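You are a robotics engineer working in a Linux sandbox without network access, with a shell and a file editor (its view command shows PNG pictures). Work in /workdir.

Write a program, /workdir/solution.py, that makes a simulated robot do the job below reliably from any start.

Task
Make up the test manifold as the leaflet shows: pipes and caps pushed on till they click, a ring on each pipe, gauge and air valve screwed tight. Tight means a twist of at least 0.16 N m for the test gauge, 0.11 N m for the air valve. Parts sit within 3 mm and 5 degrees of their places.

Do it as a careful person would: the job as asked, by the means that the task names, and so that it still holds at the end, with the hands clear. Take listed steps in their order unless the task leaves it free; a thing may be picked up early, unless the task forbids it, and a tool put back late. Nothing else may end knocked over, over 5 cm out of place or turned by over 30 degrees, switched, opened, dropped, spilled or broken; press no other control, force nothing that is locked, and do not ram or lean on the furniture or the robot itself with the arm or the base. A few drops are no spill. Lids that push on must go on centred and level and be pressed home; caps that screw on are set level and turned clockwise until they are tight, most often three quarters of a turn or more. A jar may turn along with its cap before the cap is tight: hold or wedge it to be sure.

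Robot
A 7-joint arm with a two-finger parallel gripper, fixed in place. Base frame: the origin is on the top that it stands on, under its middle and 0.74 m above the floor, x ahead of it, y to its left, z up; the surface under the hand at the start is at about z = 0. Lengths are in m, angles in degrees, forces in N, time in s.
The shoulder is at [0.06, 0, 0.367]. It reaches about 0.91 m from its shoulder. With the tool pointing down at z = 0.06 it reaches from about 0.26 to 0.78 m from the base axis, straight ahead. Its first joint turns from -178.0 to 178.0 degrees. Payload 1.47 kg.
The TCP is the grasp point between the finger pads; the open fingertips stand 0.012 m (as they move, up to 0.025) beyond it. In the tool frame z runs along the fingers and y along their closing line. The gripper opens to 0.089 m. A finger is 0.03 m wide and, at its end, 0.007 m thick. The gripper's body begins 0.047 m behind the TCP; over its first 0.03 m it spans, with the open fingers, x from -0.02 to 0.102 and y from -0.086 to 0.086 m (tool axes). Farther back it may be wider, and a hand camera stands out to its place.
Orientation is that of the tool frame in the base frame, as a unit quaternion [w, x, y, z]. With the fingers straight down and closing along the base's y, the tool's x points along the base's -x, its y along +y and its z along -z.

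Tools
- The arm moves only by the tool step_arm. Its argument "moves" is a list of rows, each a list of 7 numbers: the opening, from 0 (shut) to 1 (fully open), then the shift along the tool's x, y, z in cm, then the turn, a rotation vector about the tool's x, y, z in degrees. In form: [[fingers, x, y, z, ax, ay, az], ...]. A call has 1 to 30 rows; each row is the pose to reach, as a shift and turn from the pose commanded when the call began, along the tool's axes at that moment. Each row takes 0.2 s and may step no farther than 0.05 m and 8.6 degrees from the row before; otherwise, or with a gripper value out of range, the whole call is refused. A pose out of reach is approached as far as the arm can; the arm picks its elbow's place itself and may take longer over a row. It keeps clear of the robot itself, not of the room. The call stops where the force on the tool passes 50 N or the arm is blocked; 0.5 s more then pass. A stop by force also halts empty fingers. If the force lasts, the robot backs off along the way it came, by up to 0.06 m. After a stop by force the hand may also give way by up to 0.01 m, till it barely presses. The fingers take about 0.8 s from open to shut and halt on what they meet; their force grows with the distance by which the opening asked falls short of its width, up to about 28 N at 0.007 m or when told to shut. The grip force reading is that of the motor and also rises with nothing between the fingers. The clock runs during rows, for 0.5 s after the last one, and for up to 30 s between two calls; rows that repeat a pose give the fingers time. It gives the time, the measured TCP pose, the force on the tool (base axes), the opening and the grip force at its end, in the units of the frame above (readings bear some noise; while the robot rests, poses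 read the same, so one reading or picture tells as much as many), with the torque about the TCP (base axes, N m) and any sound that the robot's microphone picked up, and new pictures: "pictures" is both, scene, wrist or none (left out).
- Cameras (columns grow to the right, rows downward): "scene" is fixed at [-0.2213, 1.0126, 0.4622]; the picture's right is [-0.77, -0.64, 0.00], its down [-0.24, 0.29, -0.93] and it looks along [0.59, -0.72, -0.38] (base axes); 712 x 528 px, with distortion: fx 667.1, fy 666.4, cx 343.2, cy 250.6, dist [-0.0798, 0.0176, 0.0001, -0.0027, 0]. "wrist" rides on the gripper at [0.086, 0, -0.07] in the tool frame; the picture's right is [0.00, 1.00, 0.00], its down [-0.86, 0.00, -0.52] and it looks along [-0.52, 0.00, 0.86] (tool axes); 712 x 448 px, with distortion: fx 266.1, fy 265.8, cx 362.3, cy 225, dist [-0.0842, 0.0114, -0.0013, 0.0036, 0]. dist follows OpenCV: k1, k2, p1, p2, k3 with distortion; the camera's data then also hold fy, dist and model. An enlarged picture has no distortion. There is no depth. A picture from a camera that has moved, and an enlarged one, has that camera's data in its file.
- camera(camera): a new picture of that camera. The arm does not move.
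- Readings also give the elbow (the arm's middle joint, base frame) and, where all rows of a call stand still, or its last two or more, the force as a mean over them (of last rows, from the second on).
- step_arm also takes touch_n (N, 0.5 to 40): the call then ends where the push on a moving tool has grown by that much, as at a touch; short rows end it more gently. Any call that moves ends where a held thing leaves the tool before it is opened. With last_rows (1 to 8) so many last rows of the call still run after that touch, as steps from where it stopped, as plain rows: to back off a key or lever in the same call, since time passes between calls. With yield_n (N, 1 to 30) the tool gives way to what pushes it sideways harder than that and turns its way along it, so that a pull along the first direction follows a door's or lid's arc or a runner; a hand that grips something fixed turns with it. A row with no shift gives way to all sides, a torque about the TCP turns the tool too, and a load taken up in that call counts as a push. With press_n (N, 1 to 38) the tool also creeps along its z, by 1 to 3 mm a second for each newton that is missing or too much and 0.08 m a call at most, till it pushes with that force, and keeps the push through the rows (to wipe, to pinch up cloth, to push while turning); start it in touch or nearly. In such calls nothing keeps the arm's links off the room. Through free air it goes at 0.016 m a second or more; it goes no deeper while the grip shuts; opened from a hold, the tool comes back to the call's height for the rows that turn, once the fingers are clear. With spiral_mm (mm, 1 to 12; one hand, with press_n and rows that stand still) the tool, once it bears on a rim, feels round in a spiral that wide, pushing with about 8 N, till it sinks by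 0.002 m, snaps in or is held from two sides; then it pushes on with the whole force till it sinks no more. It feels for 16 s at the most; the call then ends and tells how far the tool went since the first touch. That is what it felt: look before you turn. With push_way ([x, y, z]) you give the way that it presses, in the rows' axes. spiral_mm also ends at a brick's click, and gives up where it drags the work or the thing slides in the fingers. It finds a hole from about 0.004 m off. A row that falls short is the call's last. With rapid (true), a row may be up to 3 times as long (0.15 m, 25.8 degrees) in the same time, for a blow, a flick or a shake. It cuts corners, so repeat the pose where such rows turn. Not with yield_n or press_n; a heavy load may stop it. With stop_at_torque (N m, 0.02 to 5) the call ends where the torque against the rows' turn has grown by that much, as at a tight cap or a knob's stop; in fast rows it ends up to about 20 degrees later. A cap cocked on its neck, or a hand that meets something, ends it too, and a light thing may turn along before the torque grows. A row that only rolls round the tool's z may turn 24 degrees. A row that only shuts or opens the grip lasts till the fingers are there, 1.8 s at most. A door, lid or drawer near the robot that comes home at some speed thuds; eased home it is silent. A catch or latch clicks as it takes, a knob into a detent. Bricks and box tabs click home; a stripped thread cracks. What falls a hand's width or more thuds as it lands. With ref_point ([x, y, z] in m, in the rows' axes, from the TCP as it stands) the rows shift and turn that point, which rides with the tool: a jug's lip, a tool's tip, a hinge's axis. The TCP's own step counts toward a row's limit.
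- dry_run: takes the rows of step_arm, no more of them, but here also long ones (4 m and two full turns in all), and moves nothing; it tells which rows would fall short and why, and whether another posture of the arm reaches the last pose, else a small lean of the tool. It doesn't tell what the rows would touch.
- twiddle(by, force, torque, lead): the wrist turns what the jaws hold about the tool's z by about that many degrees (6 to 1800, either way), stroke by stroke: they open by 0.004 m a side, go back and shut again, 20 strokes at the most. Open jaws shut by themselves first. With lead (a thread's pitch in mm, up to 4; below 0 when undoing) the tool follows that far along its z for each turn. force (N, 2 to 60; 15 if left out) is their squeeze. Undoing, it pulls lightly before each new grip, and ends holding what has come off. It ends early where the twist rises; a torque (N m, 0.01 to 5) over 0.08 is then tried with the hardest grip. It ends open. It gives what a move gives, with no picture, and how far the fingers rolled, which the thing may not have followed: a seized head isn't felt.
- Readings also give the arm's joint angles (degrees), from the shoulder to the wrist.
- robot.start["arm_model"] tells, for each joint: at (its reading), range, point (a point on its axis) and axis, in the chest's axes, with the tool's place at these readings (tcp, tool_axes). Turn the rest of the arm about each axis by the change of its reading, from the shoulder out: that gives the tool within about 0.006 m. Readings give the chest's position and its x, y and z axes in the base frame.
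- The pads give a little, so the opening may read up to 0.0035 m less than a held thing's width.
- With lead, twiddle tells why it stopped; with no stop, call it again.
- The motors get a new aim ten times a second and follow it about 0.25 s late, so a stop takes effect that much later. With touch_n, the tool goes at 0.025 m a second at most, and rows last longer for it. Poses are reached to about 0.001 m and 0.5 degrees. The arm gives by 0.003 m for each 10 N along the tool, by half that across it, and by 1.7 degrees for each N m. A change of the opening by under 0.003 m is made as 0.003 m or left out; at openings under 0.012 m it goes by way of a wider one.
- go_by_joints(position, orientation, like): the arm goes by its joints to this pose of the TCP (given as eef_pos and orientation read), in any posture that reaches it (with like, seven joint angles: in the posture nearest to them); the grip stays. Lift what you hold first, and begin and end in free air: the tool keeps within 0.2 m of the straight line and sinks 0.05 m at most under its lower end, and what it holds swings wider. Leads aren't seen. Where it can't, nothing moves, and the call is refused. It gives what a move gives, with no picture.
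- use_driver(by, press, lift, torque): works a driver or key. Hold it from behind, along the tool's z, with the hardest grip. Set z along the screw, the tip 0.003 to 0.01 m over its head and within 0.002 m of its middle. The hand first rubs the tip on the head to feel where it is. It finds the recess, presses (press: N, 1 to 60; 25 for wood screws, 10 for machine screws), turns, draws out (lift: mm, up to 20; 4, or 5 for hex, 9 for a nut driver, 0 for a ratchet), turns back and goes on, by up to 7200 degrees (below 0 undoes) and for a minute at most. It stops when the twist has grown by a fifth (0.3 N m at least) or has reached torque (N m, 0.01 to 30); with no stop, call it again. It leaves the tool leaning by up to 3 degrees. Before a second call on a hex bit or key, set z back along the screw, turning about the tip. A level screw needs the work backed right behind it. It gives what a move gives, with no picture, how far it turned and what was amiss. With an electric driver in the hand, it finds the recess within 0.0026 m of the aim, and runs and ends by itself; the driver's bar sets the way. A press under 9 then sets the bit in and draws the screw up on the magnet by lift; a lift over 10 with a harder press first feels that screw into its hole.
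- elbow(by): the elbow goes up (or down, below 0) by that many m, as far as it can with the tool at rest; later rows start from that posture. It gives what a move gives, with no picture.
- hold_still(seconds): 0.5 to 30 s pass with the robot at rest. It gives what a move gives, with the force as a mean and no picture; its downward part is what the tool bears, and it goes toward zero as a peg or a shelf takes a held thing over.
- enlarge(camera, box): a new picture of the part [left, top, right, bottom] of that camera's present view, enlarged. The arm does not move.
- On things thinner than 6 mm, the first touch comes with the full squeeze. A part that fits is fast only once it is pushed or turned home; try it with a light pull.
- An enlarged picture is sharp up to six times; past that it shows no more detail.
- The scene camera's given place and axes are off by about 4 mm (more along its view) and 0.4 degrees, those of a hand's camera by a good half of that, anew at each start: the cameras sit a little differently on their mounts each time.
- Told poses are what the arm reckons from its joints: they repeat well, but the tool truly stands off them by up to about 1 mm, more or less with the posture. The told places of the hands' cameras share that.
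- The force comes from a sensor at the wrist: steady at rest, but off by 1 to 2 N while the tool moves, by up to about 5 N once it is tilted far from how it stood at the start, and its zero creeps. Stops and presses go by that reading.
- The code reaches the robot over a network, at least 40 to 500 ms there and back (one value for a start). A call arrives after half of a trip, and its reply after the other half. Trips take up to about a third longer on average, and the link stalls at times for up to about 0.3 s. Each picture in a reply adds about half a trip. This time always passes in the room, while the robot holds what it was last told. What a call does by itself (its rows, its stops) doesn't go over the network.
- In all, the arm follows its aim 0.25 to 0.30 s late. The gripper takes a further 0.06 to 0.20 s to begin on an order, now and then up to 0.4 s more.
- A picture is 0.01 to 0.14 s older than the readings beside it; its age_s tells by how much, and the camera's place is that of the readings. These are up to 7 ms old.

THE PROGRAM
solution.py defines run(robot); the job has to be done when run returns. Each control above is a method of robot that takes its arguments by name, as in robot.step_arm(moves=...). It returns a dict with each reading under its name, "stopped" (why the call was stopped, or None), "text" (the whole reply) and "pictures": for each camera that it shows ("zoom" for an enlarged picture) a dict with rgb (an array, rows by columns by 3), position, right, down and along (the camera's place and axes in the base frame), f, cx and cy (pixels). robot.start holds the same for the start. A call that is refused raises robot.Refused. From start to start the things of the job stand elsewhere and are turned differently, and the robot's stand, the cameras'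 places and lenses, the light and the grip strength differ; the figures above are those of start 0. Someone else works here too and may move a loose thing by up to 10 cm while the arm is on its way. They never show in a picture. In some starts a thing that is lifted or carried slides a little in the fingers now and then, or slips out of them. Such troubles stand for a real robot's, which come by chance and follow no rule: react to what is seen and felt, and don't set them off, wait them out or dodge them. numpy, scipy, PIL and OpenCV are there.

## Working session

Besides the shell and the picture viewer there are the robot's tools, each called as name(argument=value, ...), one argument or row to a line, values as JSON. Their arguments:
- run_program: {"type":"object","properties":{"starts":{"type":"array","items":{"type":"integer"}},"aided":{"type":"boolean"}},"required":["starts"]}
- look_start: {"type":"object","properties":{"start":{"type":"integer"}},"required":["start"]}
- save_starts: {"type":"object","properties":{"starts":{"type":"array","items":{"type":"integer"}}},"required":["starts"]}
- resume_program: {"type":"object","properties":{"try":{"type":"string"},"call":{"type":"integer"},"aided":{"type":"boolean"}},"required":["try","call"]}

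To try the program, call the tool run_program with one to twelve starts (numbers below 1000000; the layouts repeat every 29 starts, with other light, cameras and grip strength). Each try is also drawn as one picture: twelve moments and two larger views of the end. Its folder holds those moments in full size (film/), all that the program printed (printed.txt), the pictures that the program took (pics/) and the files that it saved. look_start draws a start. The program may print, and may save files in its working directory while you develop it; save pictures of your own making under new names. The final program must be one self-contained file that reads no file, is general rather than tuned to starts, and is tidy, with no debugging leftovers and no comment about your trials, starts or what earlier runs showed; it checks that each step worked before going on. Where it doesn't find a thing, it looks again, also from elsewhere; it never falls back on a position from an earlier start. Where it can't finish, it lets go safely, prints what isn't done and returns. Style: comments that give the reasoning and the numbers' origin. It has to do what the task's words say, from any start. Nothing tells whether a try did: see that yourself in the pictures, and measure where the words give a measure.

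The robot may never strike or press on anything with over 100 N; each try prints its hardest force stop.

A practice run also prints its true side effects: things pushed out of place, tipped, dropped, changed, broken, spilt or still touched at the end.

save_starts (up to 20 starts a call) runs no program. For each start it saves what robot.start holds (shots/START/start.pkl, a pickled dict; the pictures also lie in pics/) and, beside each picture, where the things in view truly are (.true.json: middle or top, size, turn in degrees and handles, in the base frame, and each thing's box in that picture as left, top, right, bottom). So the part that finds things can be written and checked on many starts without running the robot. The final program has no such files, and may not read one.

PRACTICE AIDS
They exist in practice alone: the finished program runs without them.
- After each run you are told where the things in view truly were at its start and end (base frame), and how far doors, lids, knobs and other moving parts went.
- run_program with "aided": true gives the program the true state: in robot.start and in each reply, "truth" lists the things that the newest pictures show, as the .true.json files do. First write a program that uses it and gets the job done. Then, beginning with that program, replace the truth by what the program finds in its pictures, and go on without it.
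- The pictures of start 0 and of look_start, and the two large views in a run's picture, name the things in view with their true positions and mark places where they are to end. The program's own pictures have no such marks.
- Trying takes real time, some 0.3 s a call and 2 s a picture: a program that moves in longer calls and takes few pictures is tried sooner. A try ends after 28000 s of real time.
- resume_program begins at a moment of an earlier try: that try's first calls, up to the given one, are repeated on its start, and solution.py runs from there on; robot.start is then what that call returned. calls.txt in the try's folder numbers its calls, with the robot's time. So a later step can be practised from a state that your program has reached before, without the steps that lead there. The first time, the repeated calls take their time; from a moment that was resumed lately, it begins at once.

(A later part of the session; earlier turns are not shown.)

```bash
cd /workdir && cat src/80_scout.py
```

```text
# ---------------------------------------------------------------- looking round

class Scout:
    """Takes the hand camera to places, and keeps what is known of the bench up to date."""

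    def __init__(self, robot):
        self.bench = Bench()
        self.arm = Arm(robot, self.obstacles)
        self.eye = Eye(robot, self.arm)
        self.explored = False
        self.sweeps = 0

    def obstacles(self):
        """What has not been looked at counts as taken: the bench up to the leaflet's height,
        its back until the leaflet is found, and the room beyond its ends, where other work stands."""
        solids = self.bench.solids()
        if not self.explored:
            solids.append(block((-1500, 1500), (-1500, 1500), (0, 275)))
        for board in self.bench.all(MANIFOLD):
            solids += placed(board.pose, [block(xs, (-1500, 1500), (0, 400)) for xs in ((-1500, -700), (700, 1500))])
            if not self.bench.all(LEAFLET):
                solids += placed(board.pose, [block((-700, 700), (170, 1500), (0, 275))])
        return solids

    def look(self, point, radius, distance, slant=10, azimuth=None, unhidden=False):
        """A picture of the surroundings of a point, from as near to the given direction as
        the arm can get. With `unhidden`, nothing but what stands at the point may be in the way."""
        inward = heading(self.arm.kin.shoulder - point)      # the wrist is at ease facing the column
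        wanted = leaning(inward if azimuth is None else azimuth, slant)[:, 2]
        others = [solid for solid in self.bench.solids() if flat_distance(solid.pose[:3, 3], point) > 0.03]
        ways = itertools.product(inward + np.arange(-180, 180, 30), (-35, -20, -5, 10, 25, 35, 45, 55))
        for way in sorted(ways, key=lambda w: angle_between(wanted, leaning(*w)[:, 2]) + abs(w[0] - inward) / 12):
            pose = self.eye.stance(point, *way, distance)
            if unhidden and crossings(others, point + circle(12 * MM, 0, 8), (pose @ self.eye.mount)[:3, 3]).any():
                continue
            found = self.arm.posture_for([pose])
            if found and self.arm.clearance(found[0][None])[0] > 0.025:
                self.arm.travel(pose, found[0])
                return self.eye.shoot(point + circle(radius, 0, 12))
        if unhidden:
            return self.look(point, radius, distance, slant, azimuth)
        raise Setback("a place cannot be looked at")

    def sees_board(self, point, radius, distance):
        """Tells whether a look at this place has found the board, or measured it anew."""
        before = self.bench.all(MANIFOLD)
        with contextlib.suppress(Setback):
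            self.bench.update([self.look(point, radius, distance)], [[MANIFOLD]])
        return any(all(board is not old for old in before) for board in self.bench.all(MANIFOLD))

    def find_board(self):
        """A look at where the board was. Then wide looks from high up, ever farther round."""
        foot = self.arm.kin.shoulder * (1, 1, 0)
        here = heading(self.arm.pose[:3, 3] - foot)
        looks = [(board.pose[:3, 3], 0.25, 0.45) for board in self.bench.all(MANIFOLD)]
        looks += [(foot + 0.5 * bearing(here + by), 0.5, 0.56) for by in (0, 45, -45, 90, -90, 135, -135)]
        if not any(self.sees_board(*look) for look in looks):
            raise Setback("the manifold is not in sight")

    def circle_round(self, point, radius, distance, slant):
        """Pictures of a place from the board's four sides, as far as the arm gets there."""
        pictures, along = [], heading(self.bench.board[:3, 0])
        for side in range(0, 360, 90):
            with contextlib.suppress(Setback):
                pictures.append(self.look(point, radius, distance, slant, along + side))
        return pictures

    def survey(self):
        """Pictures of all the bench within reach. Later sweeps are closer and from other sides."""
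        sweep, self.sweeps = self.sweeps, self.sweeps + 1
        xs, ys, radius = (((-0.33, 0, 0.33), (-0.16, 0.16), 0.24) if not sweep else
                          (np.linspace(-0.44, 0.44, 5), (-0.24, 0, 0.24), 0.18))
        points = np.vstack([grid(xs[::(-1) ** row], [y], [0]) for row, y in enumerate(ys)])
        pictures = []
        for point in apply(self.bench.board, points):
            azimuth = heading(self.arm.kin.shoulder - point) + 120 * sweep
            with contextlib.suppress(Setback):
                pictures.append(self.look(point, radius, 2 * radius, 25 if sweep else 5, azimuth))
        if not pictures:
            raise Setback("the bench cannot be looked at")
        return pictures

    def explore(self):
        """Finds everything, and calibrates the camera's mount on the manifold seen from all sides."""
        self.arm.nudge(max(0, 0.36 - self.arm.pose[2, 3]) * Z)
        self.find_board()
        pictures = self.survey()
        bare = apply(self.bench.board, grid(np.linspace(-0.4, 0.4, 21), np.linspace(-0.2, 0.16, 10), [MM]))
        self.eye.wood = np.median(np.vstack([
            sample(picture.tones, picture.project(bare)[None])[0][picture.shows(bare, self.bench.solids())]
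            for picture in pictures]), axis=0)
        self.calibrate(pictures)
        self.bench.update(pictures, TIERS[1:3])
        self.explored = True
        self.calibrate(pictures + self.circle_round(apply(self.bench.board, 0.08 * Z), 0.12, 0.27, 35))
        self.bench.loose = self.bench.all(MANIFOLD)
        self.bench.update(pictures, TIERS[1:])

    def calibrate(self, pictures):
        _, better = settle(self.bench.manifold, pictures, STAND)
        self.bench.replace(self.bench.manifold, refine(better, pictures, STAND, reach=4 * MM, calibrate=True))

    def look_round(self, point, shape):
        """Looks for a part round a place, as far as someone may have moved it or it may have rolled."""
        self.bench.update(self.circle_round(point * (1, 1, 0), 0.13, 0.31, 22), TIERS[2:], shape)

    def revisit(self, shape):
        """The known loose parts of this shape, one after the other, each freshly measured."""
        tried = []
        while fresh := [part for part in self.bench.all(shape)
                        if all(flat_distance(centre_of(part), place) > 25 * MM for place in tried)]:
            place = centre_of(fresh[0])
            tried.append(place)
            try:
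                picture = self.look(place, 0.08, 0.25, 20, unhidden=True)
            except Setback:
                continue
            self.bench.update([picture], SMALL_THINGS)
            there = [part for part in self.bench.all(shape) if flat_distance(centre_of(part), place) <= 25 * MM]
            yield from there
            if not there and self.bench.lacks(shape):
                self.look_round(place, shape)

    def locate(self, shape):
        """Loose parts of this shape: the known ones, then those that a search of the whole bench adds."""
        yield from self.revisit(shape)
        if self.bench.lacks(shape) and self.sweeps < 5:
            self.bench.update(self.survey(), TIERS[1:], shape)
            yield from self.revisit(shape)

    def close_up(self, thing):
        """The sharpest picture of a thing from where the hand is."""
        margin = thing.shape.radius + 8 * MM
        return self.eye.shoot(centre_of(thing) + margin * np.vstack([np.eye(3), -np.eye(3)]))

    def confirm(self, thing):
        """A last look at a thing, from right above it, before the fingers go down."""
        pictures, solids = [self.close_up(thing)], self.bench.solids(thing)
        _, rough = settle(thing, pictures, solids)
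        # A fit can lodge on the wrong side of a thin wall, so it is also tried from all round.
        mark, better = best_graded([refine(moved(rough, shift(by)), pictures, solids, reach=MM)
                                    for by in flat_shifts(1.5 * MM, 3)], pictures, solids)
        # The hand's shadow spoils the colours, and there is only bare bench to tell it from.
        if mark < 0.8 * LIKELY:
            raise Setback(f"the {thing.shape.name} is not where it was")
        return better

    def check_board(self, *in_front):
        """The board lies loose, so it is measured again after each push on it."""
        board = self.bench.manifold
        pictures = [self.eye.shoot(apply(board.pose, MANIFOLD.spots[:100]))]
        mark, better = settle(board, pictures, self.bench.solids(board) + solids_of(in_front))
        if mark > LIKELY:
            self.bench.replace(board, better)

    def sight_in(self, step, held):
        """Measures a held part and the mouth under it in one picture, so that the camera's
        errors cancel. Gives the part's pose and the mouth's middle."""
        part = Thing(step.shape, self.arm.pose @ held)
        seat = self.bench.board @ at(*step.place)
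        host = (Thing(PORT, seat) if step.mouth == PORT_TOP else Thing(BARB, seat) if step.mouth == BARB_TOP
                else Thing(RED_PIPE, seat @ at(z=SHOULDER)))
        mouth, rim = apply(seat, step.mouth * MM * Z), circle(10 * MM, 0, 12)
        picture = self.eye.shoot(np.vstack([mouth + 2 * rim - 20 * MM * Z, apply(part.pose, 2 * rim + 25 * MM * Z)]))
        # A picture tells nothing along its view. Heights are twice as sure as places
        # (four times in variance), so a shift across the view is shared out like that.
        axes = axes_from(self.arm.pose[:3, 1], (mouth - picture.pose[:3, 3]) * (1, 1, 4))
        part = in_fingers(part, picture, axes)
        if outline_match(part, [picture], []) < 0.5:
            raise Setback(f"the {step.shape.name} has shifted in the fingers")
        solids = solids_of([part])
        if picture.shows(mouth + rim, solids).mean() < 0.7:
            return part.pose, mouth
        seen = refine(host, [picture], solids, play(0, (3, 3, 0)), axes=axes)
        if outline_match(seen, [picture], solids) < 0.4:
            raise Setback("the manifold is not where it was")
        return part.pose, apply(seen.pose @ inverse(host.pose), mouth)

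    def inspect(self, step):
        """Looks at a step's place from one side, and from others if it seems empty. Gives
        the part that stands there, in the board's frame, or None."""
        home = Thing(step.shape, at(*step.place, step.home))
        heights = grid([0], [0], np.arange(step.mouth - step.home)) * MM
        middle = apply(self.bench.board, centre_of(home) + heights.mean(0))
        for side in (0, 100, -100):
            azimuth = heading(self.arm.kin.shoulder - middle) + side
            pictures = [self.look(middle, 0.07, 0.22, 45, azimuth, unhidden=True)]
            self.check_board()
            solids = self.bench.solids(step)
            seated = spun(moved(home, self.bench.board), range(0, max(step.shape.fold, 1), 12))
            raised = [search([thing], pictures, solids, heights)[0] for thing in seated]
            mark, part = best_graded([refine(thing, pictures, solids, play((0, 0, 10), (0.1, 0.1, 5)))
                                      for thing in seated + raised], pictures, solids)
            if mark > LIKELY:
                self.bench.fitted[step] = moved(part, inverse(self.bench.board))
                return self.bench.fitted[step]
        self.bench.fitted.pop(step, None)
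        return None
```

```bash
cd /workdir && cat src/90_job.py
```

```text
# ---------------------------------------------------------------- the job

TIGHT = {GAUGE: 0.16, VALVE: 0.11}      # N m, from the task
# For screwing, a part is taken from above: (closing line, width, height of the tips on the
# part, opening that lets the fingers go round it), in mm.
SCREW_HOLDS = {GAUGE: (Y, 24, 44, 75), VALVE: (Y, 18, 15, 32)}
PITCH = 1.41 * MM                       # 18 threads an inch
# A thread finds its port from 1 mm off. The picture is twice as sure across the pads (y) as along them.
TRIAL_PLACES = MM * np.array(sorted(((1.2 * (column + row / 2), row, 0) for row in (0, 1, -1) for column in range(-4, 5)),
                                    key=lambda place: np.hypot(place[0], 2 * place[1]))[:15])
FIRMEST = 38                            # push fits take up to 35 N; the arm stops at 50


class Job:
    def __init__(self, robot):
        self.scout = Scout(robot)
        self.arm, self.bench = self.scout.arm, self.scout.bench
        self.planner = Planner(self.arm, self.bench)
        self.grip = None        # how the part in the fingers is held
        self.source = None      # the reach at which it was taken
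        self.unloaded = None    # the force reading just before a push, since its zero creeps
        self.is_home = False    # whether the last push took its part home

    def come_over(self, reach, rise):
        """Goes to the top of a reach's way, in a posture that also gets to its bottom."""
        top, bottom = (lifted(reach.tool, height, reach.way) for height in (rise, -5 * MM))
        found = self.arm.posture_for([top, bottom])
        if not found:
            raise Setback("a pose is out of reach")
        self.arm.travel(top, found[0])

    def rise(self, height, way=Z):
        """Straight out, after which the arm is free and its reading is its aim."""
        self.arm.nudge(height * way, speed=0.06)
        self.arm.aim = self.arm.pose

    def feel_down(self, tool):
        """Down to a pose unless something is in the way. A stop takes effect 0.25 s
        late, which at this speed adds 7 N."""
        return self.arm.line(tool, speed=0.008, touch_n=4)

    def downward(self):
        """The vertical in the tool's axes."""
        return (-self.arm.aim[2, :3]).tolist()

    # -- taking and leaving parts

    def pick(self, part, reach):
        shape, grip, rise = part.shape, reach.grip, rise_of(part.shape)
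        self.arm.jaws(opening_for(grip.width))
        self.planner.failed.append(reach.tool)
        self.come_over(reach, rise)
        tool = self.scout.confirm(part).pose @ inverse(part.pose) @ reach.tool
        self.arm.line(lifted(tool, rise, reach.way))
        self.bench.replace(part, None)
        try:
            if not self.arm.line(tool, touch_n=5):
                raise Setback(f"the hand was stopped on its way down to the {shape.name}")
            if not self.arm.squeeze(grip.width):
                self.arm.jaws(opening_for(grip.width))
                raise Setback(f"the fingers did not close on the {shape.name}")
            self.planner.failed.pop()
            self.grip = grip._replace(tool=grip.tool @ inverse(tool) @ self.arm.pose)
            self.source = reach._replace(tool=tool)
            self.arm.load = np.c_[apply(inverse(grip.tool), shape.spots[:40]), np.full(40, 5 * MM)]
        finally:
            self.rise(rise, reach.way)

    def put_down(self, shape, reach):
        self.come_over(reach, rise_of(shape))
        if self.arm.line(lifted(reach.tool, 15 * MM), touch_n=5):
            self.feel_down(lifted(reach.tool, -2 * MM))
        self.arm.jaws(opening_for(reach.grip.width))
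        self.bench.loose.append(Thing(shape, reach.tool @ inverse(reach.grip.tool)))
        self.rise(rise_of(shape))

    def rake(self, shape):
        """Draws a hemmed-in part out by friction, under a push just above the force reading's error."""
        for part in self.bench.all(shape):
            for reach, stroke in self.planner.rakes(part):
                self.planner.failed.append(reach.tool)      # if the part stays, it is tried another way
                self.arm.jaws(0)
                self.come_over(reach, rise_of(shape))
                if self.arm.line(lifted(reach.tool, 6 * MM), touch_n=4):
                    self.feel_down(lifted(reach.tool, -6 * MM))
                    self.arm.nudge(stroke, speed=0.01, press_n=4, push_way=self.downward())
                return self.rise(rise_of(shape))
        raise Setback(f"no {shape.name} is found that the hand can take")

    def fetch(self, step):
        """Ends with the step's part in the fingers, held so that it can be fitted."""
        for _ in range(4):
            for part in self.scout.locate(step.shape):
                pickup, lay_down = self.planner.plan(part, step)
                if pickup:
                    self.pick(part, pickup)
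                    if not lay_down:
                        return
                    self.put_down(step.shape, lay_down)
                    break
            else:
                self.rake(step.shape)
        raise Setback(f"the {step.shape.name} does not come to lie so that it can be fitted")

    # -- fitting

    def line_up(self, step):
        """Sets the held part upright over its place. Gives the tool pose at which they meet."""
        for _ in range(4):
            part, mouth = self.scout.sight_in(step, inverse(self.grip.tool))
            self.grip = self.grip._replace(tool=inverse(part) @ self.arm.pose)
            foot, axis = part[:3, 3], part[:3, 2]
            meeting = shift(mouth - foot) @ swing(axis, Z, foot) @ self.arm.pose
            self.arm.line(lifted(meeting, STAND_OFF), speed=0.05)
            if flat_distance(mouth, foot) < 2.5 * MM and angle_between(axis, Z) < 2.5:
                return meeting
        raise Setback(f"the {step.shape.name} cannot be lined up")

    def holds_fast(self):
        """Whether the held part resists a light pull. Each step adds 3 to 5 N; 15 N would lift the board."""
        level = self.arm.pose[2, 3]
        for _ in range(8):
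            self.arm.nudge(1.5 * MM * Z, speed=0.01, settle=3)
            if self.arm.force[2] < self.unloaded[2] - 3.5:
                return self.arm.nudge(-2 * MM * Z, speed=0.01)
            if self.arm.pose[2, 3] > level + 2 * MM:
                break
        return False

    def sink(self, step, meeting):
        """Feels down past the pose at which the parts meet, and tells how deep it got. If the
        part rubs on the mouth's edge, the hand gives way, and a second go takes it in."""
        for _ in range(2):
            self.feel_down(lifted(self.arm.aim, meeting[2, 3] - travel_of(step) - 2 * MM - self.arm.aim[2, 3]))
            depth = meeting[2, 3] - self.arm.pose[2, 3]
            if not MM < depth < 5.5 * MM:
                break
        return depth

    def start_thread(self, step, meeting):
        """Tries place after place, lifting in between: a foot that is dragged over the rim
        cocks the part in the fingers. Tells whether the thread has caught."""
        sideways = axes_from(meeting[:3, 1], Z)
        for offset in TRIAL_PLACES:
            aside = shift(sideways @ offset) @ meeting
            self.arm.line(lifted(aside, self.arm.aim[2, 3] - aside[2, 3]))
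            depth = self.sink(step, meeting)
            if depth > 4 * MM:
                unturned = self.arm.aim
                foot = (self.arm.pose @ inverse(self.grip.tool))[:3, 3]
                self.arm.line(turn(Z, -FIRST_TURN, foot) @ lifted(unturned, -MM), speed=0.02)
                if self.holds_fast():
                    return True
                self.arm.line(turn(Z, 2, foot) @ unturned, speed=0.02)
            self.rise(max(depth, 0) + 4 * MM)
        return False

    def slip_over(self, step, meeting, spiral):
        """Tells whether a pipe, ring or cap got onto its counterpart: it grips that, or has sunk
        farther than it may tip or slide in the fingers, and not gone so far aside as to miss it."""
        if self.sink(step, meeting) > 9 * MM:
            return True
        self.arm.follow([self.arm.aim] * 2, press_n=8, spiral_mm=spiral, push_way=self.downward())
        if meeting[2, 3] - self.arm.pose[2, 3] > 9 * MM > flat_distance(meeting[:3, 3], self.arm.pose[:3, 3]):
            self.sink(step, meeting)
            return True
        return self.holds_fast()

    def insert(self, step):
        """Gets the held part's foot into, or over, its mouth. Gives the tool pose at which they met."""
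        fitting = self.planner.fitting(step, self.grip) or self.planner.fitting(step, self.grip, any_way=True)
        if not fitting:
            raise Setback(f"there is no room to fit the {step.shape.name} as it is held")
        self.planner.failed.append(fitting.tool)
        self.come_over(fitting, travel_of(step) + STAND_OFF)
        # A ring that has missed is tipped in the fingers; it has to be laid down and taken anew.
        for spiral in (4,) if step.shape is RING else (4, 7):
            meeting = self.line_up(step)
            self.unloaded, self.arm.clicked = self.arm.force, False
            if self.start_thread(step, meeting) if step.shape in TIGHT else self.slip_over(step, meeting, spiral):
                self.planner.failed.pop()
                return lifted(self.arm.pose, meeting[2, 3] - self.arm.pose[2, 3])
            self.rise(meeting[2, 3] + STAND_OFF - self.arm.pose[2, 3])
            self.scout.check_board(Thing(step.shape, self.arm.pose @ inverse(self.grip.tool)))
        raise Setback(f"the {step.shape.name} does not go on")

    def push(self, most):
        """Bears down in steps of about 5 N, up to `most`. The part is home at a click, or at the
        firmest push. The arm also bends sideways, by 0.15 mm a newton (data sheet)."""
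        lowest = self.arm.pose[2, 3] - 20 * MM
        for _ in range(20):
            load = self.arm.force - self.unloaded
            self.is_home = self.arm.clicked or load[2] > FIRMEST
            if self.is_home or load[2] > most or self.arm.pose[2, 3] < lowest:
                return
            self.arm.nudge(np.r_[0.15 * load[:2], -2] * MM, speed=0.005, settle=2)

    def set_on(self, step):
        """Puts the held part on, as far as the fingers' friction can take it, and lets go."""
        end = lifted(self.insert(step), -travel_of(step))
        if step.shape in (*PIPES, CAP):
            self.push(7)        # one step more, and the part may slide in the fingers
        self.bench.fitted[step] = Thing(step.shape, inverse(self.bench.board) @ end @ inverse(self.grip.tool))
        self.arm.line(self.arm.pose, speed=0.02)        # takes the push off
        self.arm.jaws(opening_for(self.grip.width))
        self.rise(0.025, way_out(self.arm.pose))
        self.rise(travel_of(step) + 0.02)

    def press_home(self, part):
        """Presses on a part's top with the shut fingers, which cannot slide as a grip does."""
        top = apply(self.bench.board @ part.pose, 2 * part.shape.middle)
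        self.arm.jaws(0)
        reaches = [Reach(0, bearing_on(top, leaning(azimuth, 0)), SHUT) for azimuth in range(0, 360, 30)]
        reach = next(self.planner.workable(reaches, STAND + solids_of(self.bench.loose), 0.04), None)
        if not reach:
            raise Setback(f"the {part.shape.name} cannot be reached from above")
        self.come_over(reach, 0.04)
        self.arm.line(lifted(reach.tool, 6 * MM), settle=3, touch_n=4)
        self.unloaded, self.arm.clicked = self.arm.force, False
        self.feel_down(lifted(reach.tool, -3 * MM))
        self.push(FIRMEST)
        self.rise(0.05)

    def roll(self, degrees, pitch=0.0, pace=8, **options):
        """Turns clockwise about the tool's z, by `pace` degrees a row, following a thread."""
        angles = np.linspace(0, degrees, int(abs(degrees) / pace) + 2)[1:]
        poses = [self.arm.aim @ turn(Z, angle) @ shift(pitch * angle / 360 * Z) for angle in angles]
        return self.arm.follow(poses + poses[-1:] * 3, **options)

    def screw(self, step):
        """Turns a part in, by half turns, and tightens it to 1.6 times the twist that is asked."""
        across, width, height, wide = SCREW_HOLDS[step.shape]
        part = moved(self.bench.fitted[step], self.bench.board)
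        part = moved(part, swing(part.pose[:3, 2], Z, part.pose[:3, 3]))
        grip = Grip(pose_of(axes_from(across, -Z), (height * MM + fingertip(width * MM)) * Z), width * MM)
        self.arm.jaws(wide * MM)
        starts = []
        for angle in range(0, 360, min(step.shape.fold, 180)):
            tool = part.pose @ turn(Z, angle) @ grip.tool
            found = self.arm.posture_for([lifted(tool, 0.06), tool], lambda q: 2 * np.abs(q[:, 6] + 1))
            if found:
                starts.append((found[1], angle, tool, found[0]))
        if not starts:
            raise Setback(f"the {step.shape.name} cannot be reached from above")
        _, _, tool, posture = min(starts)
        self.arm.travel(lifted(tool, 0.06), posture)
        # Unless it stands as it should from here too, it is cocked, and counts as loose again.
        fitted = self.bench.fitted.pop(step)
        tool = self.scout.confirm(part).pose @ inverse(part.pose) @ tool
        self.bench.fitted[step] = fitted
        self.arm.line(lifted(tool, 0.06))
        if not self.arm.line(tool, touch_n=5):
            raise Setback(f"the hand met something on its way down to the {step.shape.name}")
        try:
            for _ in range(12):         # twice what the thread's three turns take
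                self.arm.rest()
                unloaded = self.arm.torque[2]
                if not self.arm.squeeze(grip.width):
                    raise Setback(f"the fingers did not close on the {step.shape.name}")
                stroke = min(180, 110 - np.degrees(self.arm.posture[6]))
                if not self.roll(stroke, PITCH, 6, stop_at_torque=0.09) or self.arm.torque[2] - unloaded > 0.08:
                    for _ in range(20):
                        self.roll(2, PITCH)
                        if self.arm.torque[2] - unloaded > 1.6 * TIGHT[step.shape]:
                            return
                self.arm.jaws(wide * MM)
                if self.arm.posture[6] > np.radians(20):
                    self.roll(-180, pace=18)
            del self.bench.fitted[step]
            raise Setback(f"the {step.shape.name} does not get tight")
        finally:
            self.arm.jaws(wide * MM)
            self.rise(0.07)

    def secure(self, step):
        """Makes a part that stands on its place fast. Tells whether it then sits as it should."""
        part = self.scout.inspect(step)
        if part and step.shape in TIGHT:
            self.screw(step)
            part = self.scout.inspect(step)
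        elif part and step.shape is not RING and not self.is_home:
            self.press_home(part)
            part = self.is_home and self.scout.inspect(step)
        # The task allows 3 mm, and a height from one slanted picture is unsure by as much.
        return bool(part) and abs(part.pose[2, 3] - step.home * MM) < 6 * MM

    # -- the steps, and what is done when one fails

    def clear_hand(self, shape):
        """Gets the hand up and empty: a held part goes onto free bench, or else back where it was."""
        self.rise(np.clip(0.22 - self.arm.pose[2, 3], 0.01, 0.1))
        if self.arm.load is not None:
            self.put_down(shape, next(self.planner.lay_downs(shape, self.grip), self.source))

    def regroup(self, step):
        """After a setback: frees the hand, and looks afresh at the board and at where it happened."""
        below = self.arm.pose[:3, 3]
        try:
            self.clear_hand(step.shape)
        except Setback:
            below = self.arm.pose[:3, 3]
        if self.arm.load is None:
            self.is_home = False
            self.scout.find_board()
            # A part that left the fingers over its place may have stayed on it.
            is_over = flat_distance(below, (self.bench.board @ at(*step.place))[:3, 3]) < 0.06
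            if not (is_over and self.scout.inspect(step)):
                self.scout.look_round(below, step.shape)

    def complete(self, step):
        for _ in range(8):
            try:
                if step not in self.bench.fitted:
                    if self.arm.load is None:
                        self.fetch(step)
                    self.set_on(step)
                if self.secure(step):
                    return
                raise Setback(f"the {step.shape.name} does not sit right")
            except Setback as trouble:
                print(f"{step.shape.name}: {trouble}")
                with contextlib.suppress(Setback):
                    self.regroup(step)
        raise Setback(f"the {step.shape.name} could not be fitted")

    def let_go(self):
        """The last resort for a part that is still held: straight down till it touches, and open."""
        if self.arm.load is not None:
            self.feel_down(lifted(self.arm.pose, -self.arm.pose[2, 3]))
            self.arm.jaws(opening_for(self.grip.width))
            self.rise(0.1)


def run(robot):
    job, left = Job(robot), list(STEPS)
    try:
        job.scout.explore()
        while left:
            job.complete(left[0])
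            left.pop(0)
        print("The manifold is made up.")
    except Setback as trouble:
        with contextlib.suppress(Setback):
            job.let_go()
        print(f"Stopped: {trouble}. Not done: {', '.join(step.shape.name for step in left)}.")
```

```bash
cd /workdir && cat src/55_fit.py && cat tmp/r1.py tmp/r2.py dev/log.py dev/dbg.py
```

```text
# ---------------------------------------------------------------- fitting shapes to pictures

def play(turns, shifts):
    """How far a pose may be off: degrees about, and mm along, three axes."""
    return np.r_[np.radians(np.broadcast_to(turns, 3)), np.broadcast_to(shifts, 3) * MM] + 1e-6


AT_REST = play((0, 0, 20), (10, 10, 0))
ANY_WAY = play(10, 5)


def nearest_edges(picture, pose, sketch, reach):
    """Looks across each sketched edge for a real one, within about `reach`. Gives the
    directions looked in, the offsets found (px), their contrasts and the reach in px."""
    points = apply(pose, sketch.edges)
    pixels = picture.project(points)
    across = unit(picture.project(apply(pose, sketch.edges + MM * sketch.ways)) - pixels)[:, ::-1] * (1, -1)
    width = np.maximum(1.5, reach * picture.f / np.linalg.norm(points - picture.pose[:3, 3], axis=1))
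    ticks = np.linspace(-2.5, 2.5, 16)
    profiles = sample(picture.tones, pixels[:, None] + (width[:, None] * ticks)[..., None] * across[:, None])
    ticks = (ticks[1:] + ticks[:-1]) / 2
    power = (np.diff(profiles, axis=1) ** 2).sum(2)
    # Shading and grain run through the whole profile; an edge stands out from them.
    power = np.maximum(power - np.percentile(power, 30, axis=1)[:, None], 1e-9) * np.exp(-ticks ** 2 / 2)
    return across, width * (power @ ticks) / power.sum(1), np.sqrt(power.sum(1)), width


def refine(thing, pictures, solids, freedom=AT_REST, reach=2 * MM, axes=np.eye(3), calibrate=False):
    """Moves a thing till its edges lie on those in the pictures, by least squares with a
    shrinking reach. `freedom` counts along `axes`. May correct the camera's mount too."""
    shape, pose = thing
    eye = pictures[0].eye
    # The mount is off by some 0.25 degrees and 2.5 mm (data sheet).
    stiffness = np.r_[freedom, play(0.25, 2.5) if calibrate else play(0, 0)] ** -2.0
    gone = np.zeros(12)
    if calibrate:
        gone[6:] = np.r_[Rotation.from_matrix(eye.error[:3, :3]).as_rotvec(), eye.error[:3, 3]]
    for index, part in enumerate(np.geomspace(1, 0.15 * MM / reach, 15)):
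        if index % 5 == 0:
            sketches = [picture.sketch(Thing(shape, pose), solids) for picture in pictures]
        frame = pose_of(axes, apply(pose, shape.heart))
        normal, pull = np.diag(stiffness), -stiffness * gone
        for picture, sketch in zip(pictures, sketches):
            if len(sketch.edges) < 5:
                continue
            across, offsets, contrast, width = nearest_edges(picture, pose, sketch, reach * part)
            seen = apply(inverse(picture.pose) @ pose, sketch.edges)
            slope = picture.f / seen[:, 2:] * np.c_[across, -(across * seen[:, :2]).sum(1) / seen[:, 2]]
            own_slope = slope @ picture.pose[:3, :3].T @ axes
            rates = np.c_[np.cross(apply(inverse(frame) @ pose, sketch.edges), own_slope), own_slope,
                          -np.cross(seen, slope), -slope]
            # Neighbouring samples err alike, so each counts as unsure by the whole reach.
            weights = ramp(contrast, 0.02, 0.15) / (width ** 2 + 2 * offsets ** 2)
            normal += rates.T @ (rates * weights[:, None])
            pull += rates.T @ (offsets * weights)
        step = np.linalg.solve(normal, pull)
        gone += step
        pose = frame @ motion(step[:6]) @ inverse(frame) @ pose
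        if calibrate:
            eye.error = motion(gone[6:])
    if not shape.fold:      # a round thing's spin cannot be seen, so it stays as it was
        pose = pose_of(axes_from(thing.pose[:3, 1], pose[:3, 2]), pose[:3, 3])
    return Thing(shape, pose)


def colour_match(thing, pictures, solids, shifts=np.zeros((1, 3))):
    """For each shift of a thing, how far it has its colours while its plain faces and its
    surroundings lack them (1 at best). Small pieces count for more than their share."""
    shape, pose = thing
    total, shown, weight = np.zeros(len(shifts)), 0, 1e-9

    def fit(picture, points, colours):
        if not len(points):
            return 0
        some = slice(None, None, len(points) // 100 + 1)
        return picture.colour_at(apply(pose, points[some]) + shifts[:, None],
                                 np.broadcast_to(colours, len(points))[some]).mean(1)

    shares = np.bincount(shape.spot_labels[:, 1], minlength=SHINY)[:PLAIN] / len(shape.spots)
    for picture in pictures:
        sketch = picture.sketch(thing, solids)
        counts = np.bincount(sketch.colours, minlength=SHINY)
        weights = np.sqrt(counts[:PLAIN])
        for colour in np.flatnonzero(weights):
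            total += weights[colour] * fit(picture, sketch.spots[sketch.colours == colour], colour)
        on_plain = fit(picture, sketch.spots[sketch.colours == PLAIN], shape.colour)
        total -= weights.sum() * (fit(picture, sketch.beside, sketch.not_colours)
                                  + on_plain * counts[PLAIN] / max(counts.sum(), 1))
        # A colour that is out of sight counts against the pose, with half of its usual weight.
        weight += np.maximum(weights, np.sqrt(shares * counts.sum()) / 2).sum()
        shown += counts.sum()
    # A free view shows a twelfth of the spots at the least; less than that proves little.
    return total / weight * min(1, 12 * shown / len(shape.spots))


def outline_match(thing, pictures, solids):
    """The share of a thing's outline that lies on edges in the pictures."""
    hits = []
    for picture in pictures:
        sketch = picture.sketch(thing, solids)
        if sketch.outline.any():
            _, offsets, contrast, width = nearest_edges(picture, thing.pose, sketch, 0.7 * MM)
            hits += list((ramp(contrast, 0.03, 0.12) * ramp(np.abs(offsets) / width, 1.2, 0.6))[sketch.outline])
    return sum(hits) / max(len(hits), 15)


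def grade(thing, pictures, solids):
    """How well the pictures bear a thing out, from 0 to 1: it takes both colour and outline."""
    colour = max(colour_match(thing, pictures, solids)[0], 0) / thing.shape.likeness
    return colour * outline_match(thing, pictures, solids)


def search(things, pictures, solids, shifts):
    """The best match among these things at all these shifts, and its score."""
    scores = np.array([colour_match(thing, pictures, solids, shifts) for thing in things])
    which, where = np.unravel_index(scores.argmax(), scores.shape)
    return moved(things[which], shift(shifts[where])), scores.max()


def moved(thing, by):
    return Thing(thing.shape, by @ thing.pose)


def spun(thing, angles, axis=Z):
    return [moved(thing, turn(axis, angle, centre_of(thing))) for angle in angles]


def flat_shifts(span, count):
    ticks = np.linspace(-span, span, count)
    return grid(ticks, ticks, [0])


def best_graded(things, pictures, solids):
    return max(((grade(thing, pictures, solids), thing) for thing in things), key=lambda pair: pair[0])


def settle(thing, pictures, solids):
    """From a rough pose of a resting thing to an exact one, with its grade."""
    step = thing.shape.spacing
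    upright_and_round = not thing.shape.fold and abs(thing.pose[2, 2]) > 0.99
    things = spun(thing, [0] if upright_and_round else range(-9, 10, 3))
    found, _ = search(things, pictures, solids, flat_shifts(3 * step, 13))
    return best_graded([refine(start, pictures, solids, reach=step) for start in (thing, found)], pictures, solids)


def guesses(shape, picture, pixel, solids, fallen=False):
    """For each way that a shape may rest, on the bench or on a plank, its best pose at a
    patch of its colour. The plank under standing pipes need not be known."""
    for rest, level in itertools.product([*shape.rests, *shape.falls * fallen], (0, PLANK * MM)):
        thing = Thing(shape, rest @ shift(-shape.heart))
        place, = picture.on_level(pixel[None], level - apply(thing.pose, shape.corners)[:, 2].min())
        on_plank = fallen and distance_to(solids, place * (1, 1, 0) + level / 2 * Z) < 0
        on_pegs = shape in (PIPE_SET, *PIPES) and rest is UPRIGHT
        if (on_plank or on_pegs) if level else shape is not PIPE_SET:
            headings = range(0, max(shape.fold, 1) if abs(rest[2, 2]) > 0.99 else 360, 15)
            thing, score = search([moved(thing, shift(place) @ turn(Z, angle)) for angle in headings], [picture],
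                                  solids, flat_shifts(0.55 * shape.radius, 21 if shape.radius > 0.07 else 11))
            if score > 0.3:
                yield thing


def tumble(shape, place, pictures, solids):
    """The best pose near a place for a part that may lie any way, from ever finer trials."""
    thing = Thing(shape, shift(place - shape.heart))
    twists = Rotation.random(600 if shape is GAUGE else 150, random_state=0).as_rotvec()
    for scale, count in ((1, len(twists)), (0.3, 80), (0.12, 50), (0.05, 30)):
        heart = shift(apply(thing.pose, shape.heart))
        ticks = np.linspace(-0.6, 0.6, 7) * shape.radius * scale ** 0.7
        trials = [moved(thing, heart @ motion(np.r_[twist * scale, 0, 0, 0]) @ inverse(heart))
                  for twist in twists[:count]]
        thing, _ = search([thing, *trials], pictures, solids, grid(ticks, ticks, ticks))
    return refine(thing, pictures, solids, ANY_WAY)


def measure(thing, pictures, solids):
    """A known thing's present pose, with its grade. Gauge and valve may have turned any way."""
    shape, pose = thing
    starts = [thing]
    if shape in THREADED:
        starts += guesses(shape, pictures[0], pictures[0].project(apply(pose, shape.heart)), solids)
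    return max((settle(start, pictures, solids) for start in starts), key=lambda pair: pair[0])


def in_fingers(part, picture, axes):
    """A held part as the picture shows it; `axes` have y across the pads and z along the view.
    Only its outline counts, since brass and black things are behind it."""

    def match(thing):
        return outline_match(thing, [picture], [])

    kept = max((refine(moved(part, shift(by * MM * axes[:, 0])), [picture], [], play(0, (3, 3, 0)), axes=axes)
                for by in (0, -2, 2)), key=match)
    if part.shape is GAUGE:
        # A dial that is held by its rim may roll between the pads.
        heart, axis = apply(part.pose, GAUGE.heart), part.pose[:3, 1]
        rolled = [refine(moved(part, turn(axis, angle, heart)), [picture], [], play((0, 3, 0), 1),
                         axes=axes_from(axis, Z)) for angle in range(-12, 13, 4) if abs(axis @ axes[:, 1]) < 0.5]
        return max([kept, *rolled], key=lambda thing: match(thing) + 0.08 * (thing is kept))
    if part.shape is RING or np.abs((kept.pose - part.pose)[:3, 3] @ axes[:, 0]) < 2 * MM and match(kept) > 0.7:
        return kept
    # It looks off by more than a pickup errs, so it may have slid down (a ring would be gone).
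    slid = [refine(moved(part, shift(-drop * MM * Z)), [picture], [], play(0, (0, 3, 3)), axes=axes_from(axes[:, 1], Z))
            for drop in (3, 6, 9, 12)]
    return max(kept, *slid, key=lambda thing: match(thing) - 0.03 * (thing is kept))


def block_guesses(picture, pixel, pixels):
    """The gauge block is of the bench's wood, so it is told by two holes 80 mm apart."""
    hole = picture.on_level(pixel[None], PLANK * MM)[0] * (1, 1, 0)
    for other in picture.on_level(pixels, PLANK * MM) * (1, 1, 0):
        if abs(flat_distance(hole, other) - 80 * MM) < 6 * MM:
            for side in (0, 180):
                thing = Thing(GAUGE_BLOCK, shift((hole + other) / 2) @ turn(Z, heading(other - hole) + side) @ at(-5))
                if colour_match(thing, [picture], [])[0] > 0.4:
                    yield thing


def views_of(thing, pictures, solids):
    """The pictures that show a third of a thing, provided that one shows most of it."""
    spots = apply(thing.pose, thing.shape.spots[:60])
    shares = [picture.shows(spots, solids).mean() for picture in pictures]
    return [picture for picture, share in zip(pictures, shares) if share > 0.33 and max(shares) > 0.66]


import sys; sys.path.insert(0,'dev')
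from log import *
import time
np.set_printoptions(suppress=True,linewidth=200)
for r,i,sh in (('023_start56',44,RED_PIPE),('023_start57',94,RING)):
    L=Log(r);p=L.pic(i);B=L.bench(i);A=L.arm
    S=Scout.__new__(Scout);S.bench=B;S.explored=True;A.obstacles=S.obstacles;A.posture=L.P[i]['posture'];A.pose=L.P[i]['tool']
    P=Planner(A,B);part=B.all(sh)[0];t=time.time();re,st=next(P.rakes(part));print(round(time.time()-t,1),re.cost,re.tool.round(2)[:3],st.round(3))
    step=[s for s in STEPS if s not in B.fitted][0]
    for f in (.3,.5,1):
        B.replace(part,n:=moved(part,shift(st*f)));t=time.time();pk,ld=P.plan(n,step);B.replace(n,part);print(f,pk and round(pk.cost,2),ld and ld.cost,round(time.time()-t,1))
import sys; sys.path.insert(0,'dev')
from log import *
import time
np.set_printoptions(suppress=True,linewidth=200)
L=Log('023_start57')
for i in (66,67,76,77,78,94):
    print(i,L.P[i]['n'],[((t.pose[:3,3]*1000).round(1).tolist(),round(angle_between(t.pose[:3,2],Z))) for t in L.bench(i).all(RING) if t.pose[1,3]<.3])
i=94;p=L.pic(i);B=L.bench(i);A=L.arm
S=Scout.__new__(Scout);S.bench=B;S.explored=True;A.obstacles=S.obstacles;A.posture=L.P[i]['posture'];A.pose=L.P[i]['tool']
P=Planner(A,B);part=B.all(RING)[0];step=[s for s in STEPS if s not in B.fitted][0]
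B.replace(part,n:=Thing(RING,at(238,208,0)));pk,ld=P.plan(n,step);print(pk and (pk.cost,pk.tool.round(2)),ld)
B.replace(n,None);pics=[L.pic(j) for j in range(63,67)]
for m,t in B.candidates(RING,pics,True): print(round(m,2),(t.pose[:3,3]*1000).round(1),round(angle_between(t.pose[:3,2],Z)))
print('true',grade(n,views_of(n,pics,B.solids()),B.solids()),[round(grade(n,[q],B.solids()),2) for q in pics])
from vis import *
SH={s.name:s for s in vars(lib).values() if isinstance(s,Shape)}
class Log:
    def __init__(s,run):
        s.dir=sorted(glob.glob(f'/workdir/runs/*{run}'))[-1];s.P=pickle.load(open(s.dir+'/log.pkl','rb'));s.n=int(s.dir.split('start')[-1])
        r=Fake(s.n%29);s.arm=Arm(r,lambda:[]);s.eye=Eye(r,s.arm)
    def pic(s,i):
        d=s.P[i];s.eye.error=d['error'];s.eye.wood=d['wood'];T=d['told']
        return Picture(s.eye,dict(rgb=cv2.imdecode(d['png'],1),down=T[:3,1],along=T[:3,2],position=T[:3,3],f=d['f'],cx=d['centre'][0],cy=d['centre'][1]),placed(d['tool'],hand_solids(d['width'])))
    def bench(s,i):
        d=s.P[i];B=Bench();B.loose=[Thing(SH[n],p) for n,p in d['loose']];B.fitted={STEPS[k]:Thing(STEPS[k].shape,p) for k,p in d['fitted']};return B
    def held(s,i,shape): return Thing(shape,s.P[i]['tool']@inverse(s.P[i]['grip'][0]))
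if __name__=='__main__':
    L=Log(sys.argv[1]);ims=[];I=[int(a) for a in sys.argv[2:] if a[0]!='-']
    for i in I:
        p=L.pic(i);B=L.bench(i);im=p.rgb.copy()
        if '-d' in sys.argv:
            for t in B.things(): draw(p,[t],STAND,im=im)
        ims.append(cv2.resize(im,(712,448)))
    sheet(ims,'/workdir/tmp/a.png',min(len(I),2 if len(I)<5 else 3),1 if len(I)<5 else .66,I)


# ======== DEV ONLY
import pickle as _pk, time as _tm, traceback as _tb, builtins as _bi
np.set_printoptions(suppress=True, linewidth=200)
_T = []; _P = []; _S = dict(depth=0, n=0, t=0, job=None, truth=None, quiet=0); _OUT = []
def _log(*a): _T.append(f"{_S['n']:4d} {_S['t']:6.1f} " + ' ' * _S['depth'] + ' '.join(map(str, a)))
def print(*a): _OUT.append(f"@{_S['n']} " + ' '.join(map(str, a))); _log('PRINT', *a)
def _mm(v): return (np.asarray(v) * 1000).round(1)
def _d(x):
    if isinstance(x, Thing): return f"<{x.shape.name} {_mm(x.pose[:3,3])} tilt{angle_between(x.pose[:3,2],Z):.1f} yaw{heading(x.pose[:3,0]):.1f}>"
    if isinstance(x, Step): return f"[{x.shape.name} {x.place}]"
    if isinstance(x, Shape): return x.name
    if isinstance(x, np.ndarray) and x.shape == (4, 4): return f"P{_mm(x[:3,3])}z{x[:3,2].round(2)}x{heading(x[:3,0]):.0f}"
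    if isinstance(x, np.ndarray) and x.shape == (3,): return str(_mm(x))
    if isinstance(x, Grip): return f"G{x.width*1000:.0f}"
    if isinstance(x, tuple): return '(' + ' '.join(map(_d, x)) + ')'
    if isinstance(x, (float, np.floating)): return f"{x:.3f}"
    if isinstance(x, (int, bool, np.bool_)) or x is None: return str(x)
    return type(x).__name__
def _wrap(cls, name):
    f = getattr(cls, name)
    def g(self, *a, **k):
        _log('>', name, *map(_d, a)); _S['depth'] += 1; t = _tm.process_time(); q = name in ('update',); _S['quiet'] += q
        try: r = f(self, *a, **k)
        except Setback as e: _log('!', name, e); raise
        finally: _S['depth'] -= 1; _S['quiet'] -= q
        dt = _tm.process_time() - t
        if (r is not None and not isinstance(r, Picture)) or dt > 5: _log('<', name, _d(r), f'cpu{dt:.0f}')
        if name == 'update': _log('= loose', ' '.join(f"{t.shape.name[:4]}{(centre_of(t)[:2]*1000).round().astype(int)}" for t in self.loose))
        return r
    setattr(cls, name, g)
for _c, _skip in ((Job, ('clicked', 'let_go', 'rise', 'come_over', 'feel_down', 'roll', 'downward')), (Scout, ('obstacles', 'locate', 'revisit', 'close_up'))):
    for _n, _f in list(vars(_c).items()):
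        if callable(_f) and not isinstance(_f, staticmethod) and not _n.startswith('_') and _n not in _skip: _wrap(_c, _n)
_wrap(Bench, 'update'); _wrap(Planner, 'plan')
_TN={'test gauge':GAUGE,'air valve':VALVE,'black crimp ring':RING,'push-fit cap':CAP,'red pipe stub':RED_PIPE,'blue pipe stub':BLUE_PIPE,'manifold board':MANIFOLD}
_si = Scout.sight_in
def _sight(self, step, held):
    r = _si(self, step, held); prior = Thing(step.shape, self.arm.pose @ held)
    for t in _S['truth'] or []:
        if _TN.get(t['name']) is step.shape and np.linalg.norm(centre_of(prior) - t['centre']) < .03:
            _log('INHAND', step.shape.name, 'true-prior', _mm(t['centre'] - centre_of(prior)), 'true-fit', _mm(t['centre'] - apply(r[0], step.shape.middle)), 'tilt', t['tilt'], 'fit %.0f' % angle_between(r[0][:3, 2], Z), 'pic', len(_P) - 1)
    return r
Scout.sight_in = _sight
_bg = best_graded
def best_graded(things, *a):
    r = _bg(things, *a)
    if not _S['quiet'] and _tb.extract_stack()[-2].name != 'settle': _log('grade', _d(r[1]), f'{r[0]:.2f}')
    return r
_sh = Eye.shoot
def _shoot(self, pts):
    p = _sh(self, pts); j = _S['job']; b = j.bench
    _P.append(dict(n=_S['n'], told=p.told, f=p.f, centre=p.centre, error=self.error, wood=self.wood, tool=self.arm.pose, width=self.arm.width, posture=self.arm.posture,
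                   png=cv2.imencode('.png', p.rgb)[1], loose=[(t.shape.name, t.pose) for t in b.loose], truth=_S['truth'],
                   fitted=[(STEPS.index(s), t.pose) for s, t in b.fitted.items()], grip=j.grip and tuple(j.grip)))
    return p
Eye.shoot = _shoot
_ji = Job.__init__
def _jinit(self, r): _ji(self, r); _S['job'] = self
Job.__init__ = _jinit
class _Robot:
    def __init__(s, r): s._r = r; s.start = r.start; s.Refused = r.Refused
    def __getattr__(s, name):
        f = getattr(s._r, name)
        def g(**k):
            try: r = f(**k)
            except s.Refused as e: _log('REFUSED', name, str(e)[:150]); raise
            _S['n'] += 1; _S['t'] = r.get('time') or _S['t']; _S['truth'] = r.get('truth')
            if name == 'enlarge': _log('. pic', len(_P), k['box'])
            else:
                o = {a: b for a, b in k.items() if a not in ('moves', 'position', 'orientation', 'like', 'push_way')}
                m = f"{len(k['moves'])}r {np.round(k['moves'][-1],2)[[0,3,6]]}" if 'moves' in k else f"J{np.round(r['joint angles']).astype(int)}" + (' OTHERPOSTURE' if np.abs(np.array(r['joint angles']) - k['like']).max() > 15 else '')
                _log('.', m, o or '', _mm(r['eef_pos']), 'F', np.round(r.get('mean force', r['contact_force']), 1), 'Tz', r['wrist_torque'][2], 'w', _mm(r['grip_width']),
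                     'STOP ' + r['stopped'].split('; the commanded')[0].replace('the force on the tool changed by as much as was asked','touch')[:110] if r['stopped'] else '', 'HEARD ' + str(r['heard']) if r.get('heard') else '',
                     'SHORT' if 'out of reach' in r['text'] else '')
            return r
        return g
_run = run
def run(robot):
    t0 = _tm.time()
    try: _run(_Robot(robot))
    except Exception: print(_tb.format_exc()[-900:])
    finally:
        open('trace.txt', 'w').write('\n'.join(_T)); _pk.dump(_P, open('log.pkl', 'wb'))
        _bi.print('\n'.join(_OUT)[-1500:]); _bi.print(f"calls {_S['n']} pics {len(_P)} robot {_S['t']:.0f}s cpu {_tm.process_time():.0f}s real {_tm.time()-t0:.0f}s")
```

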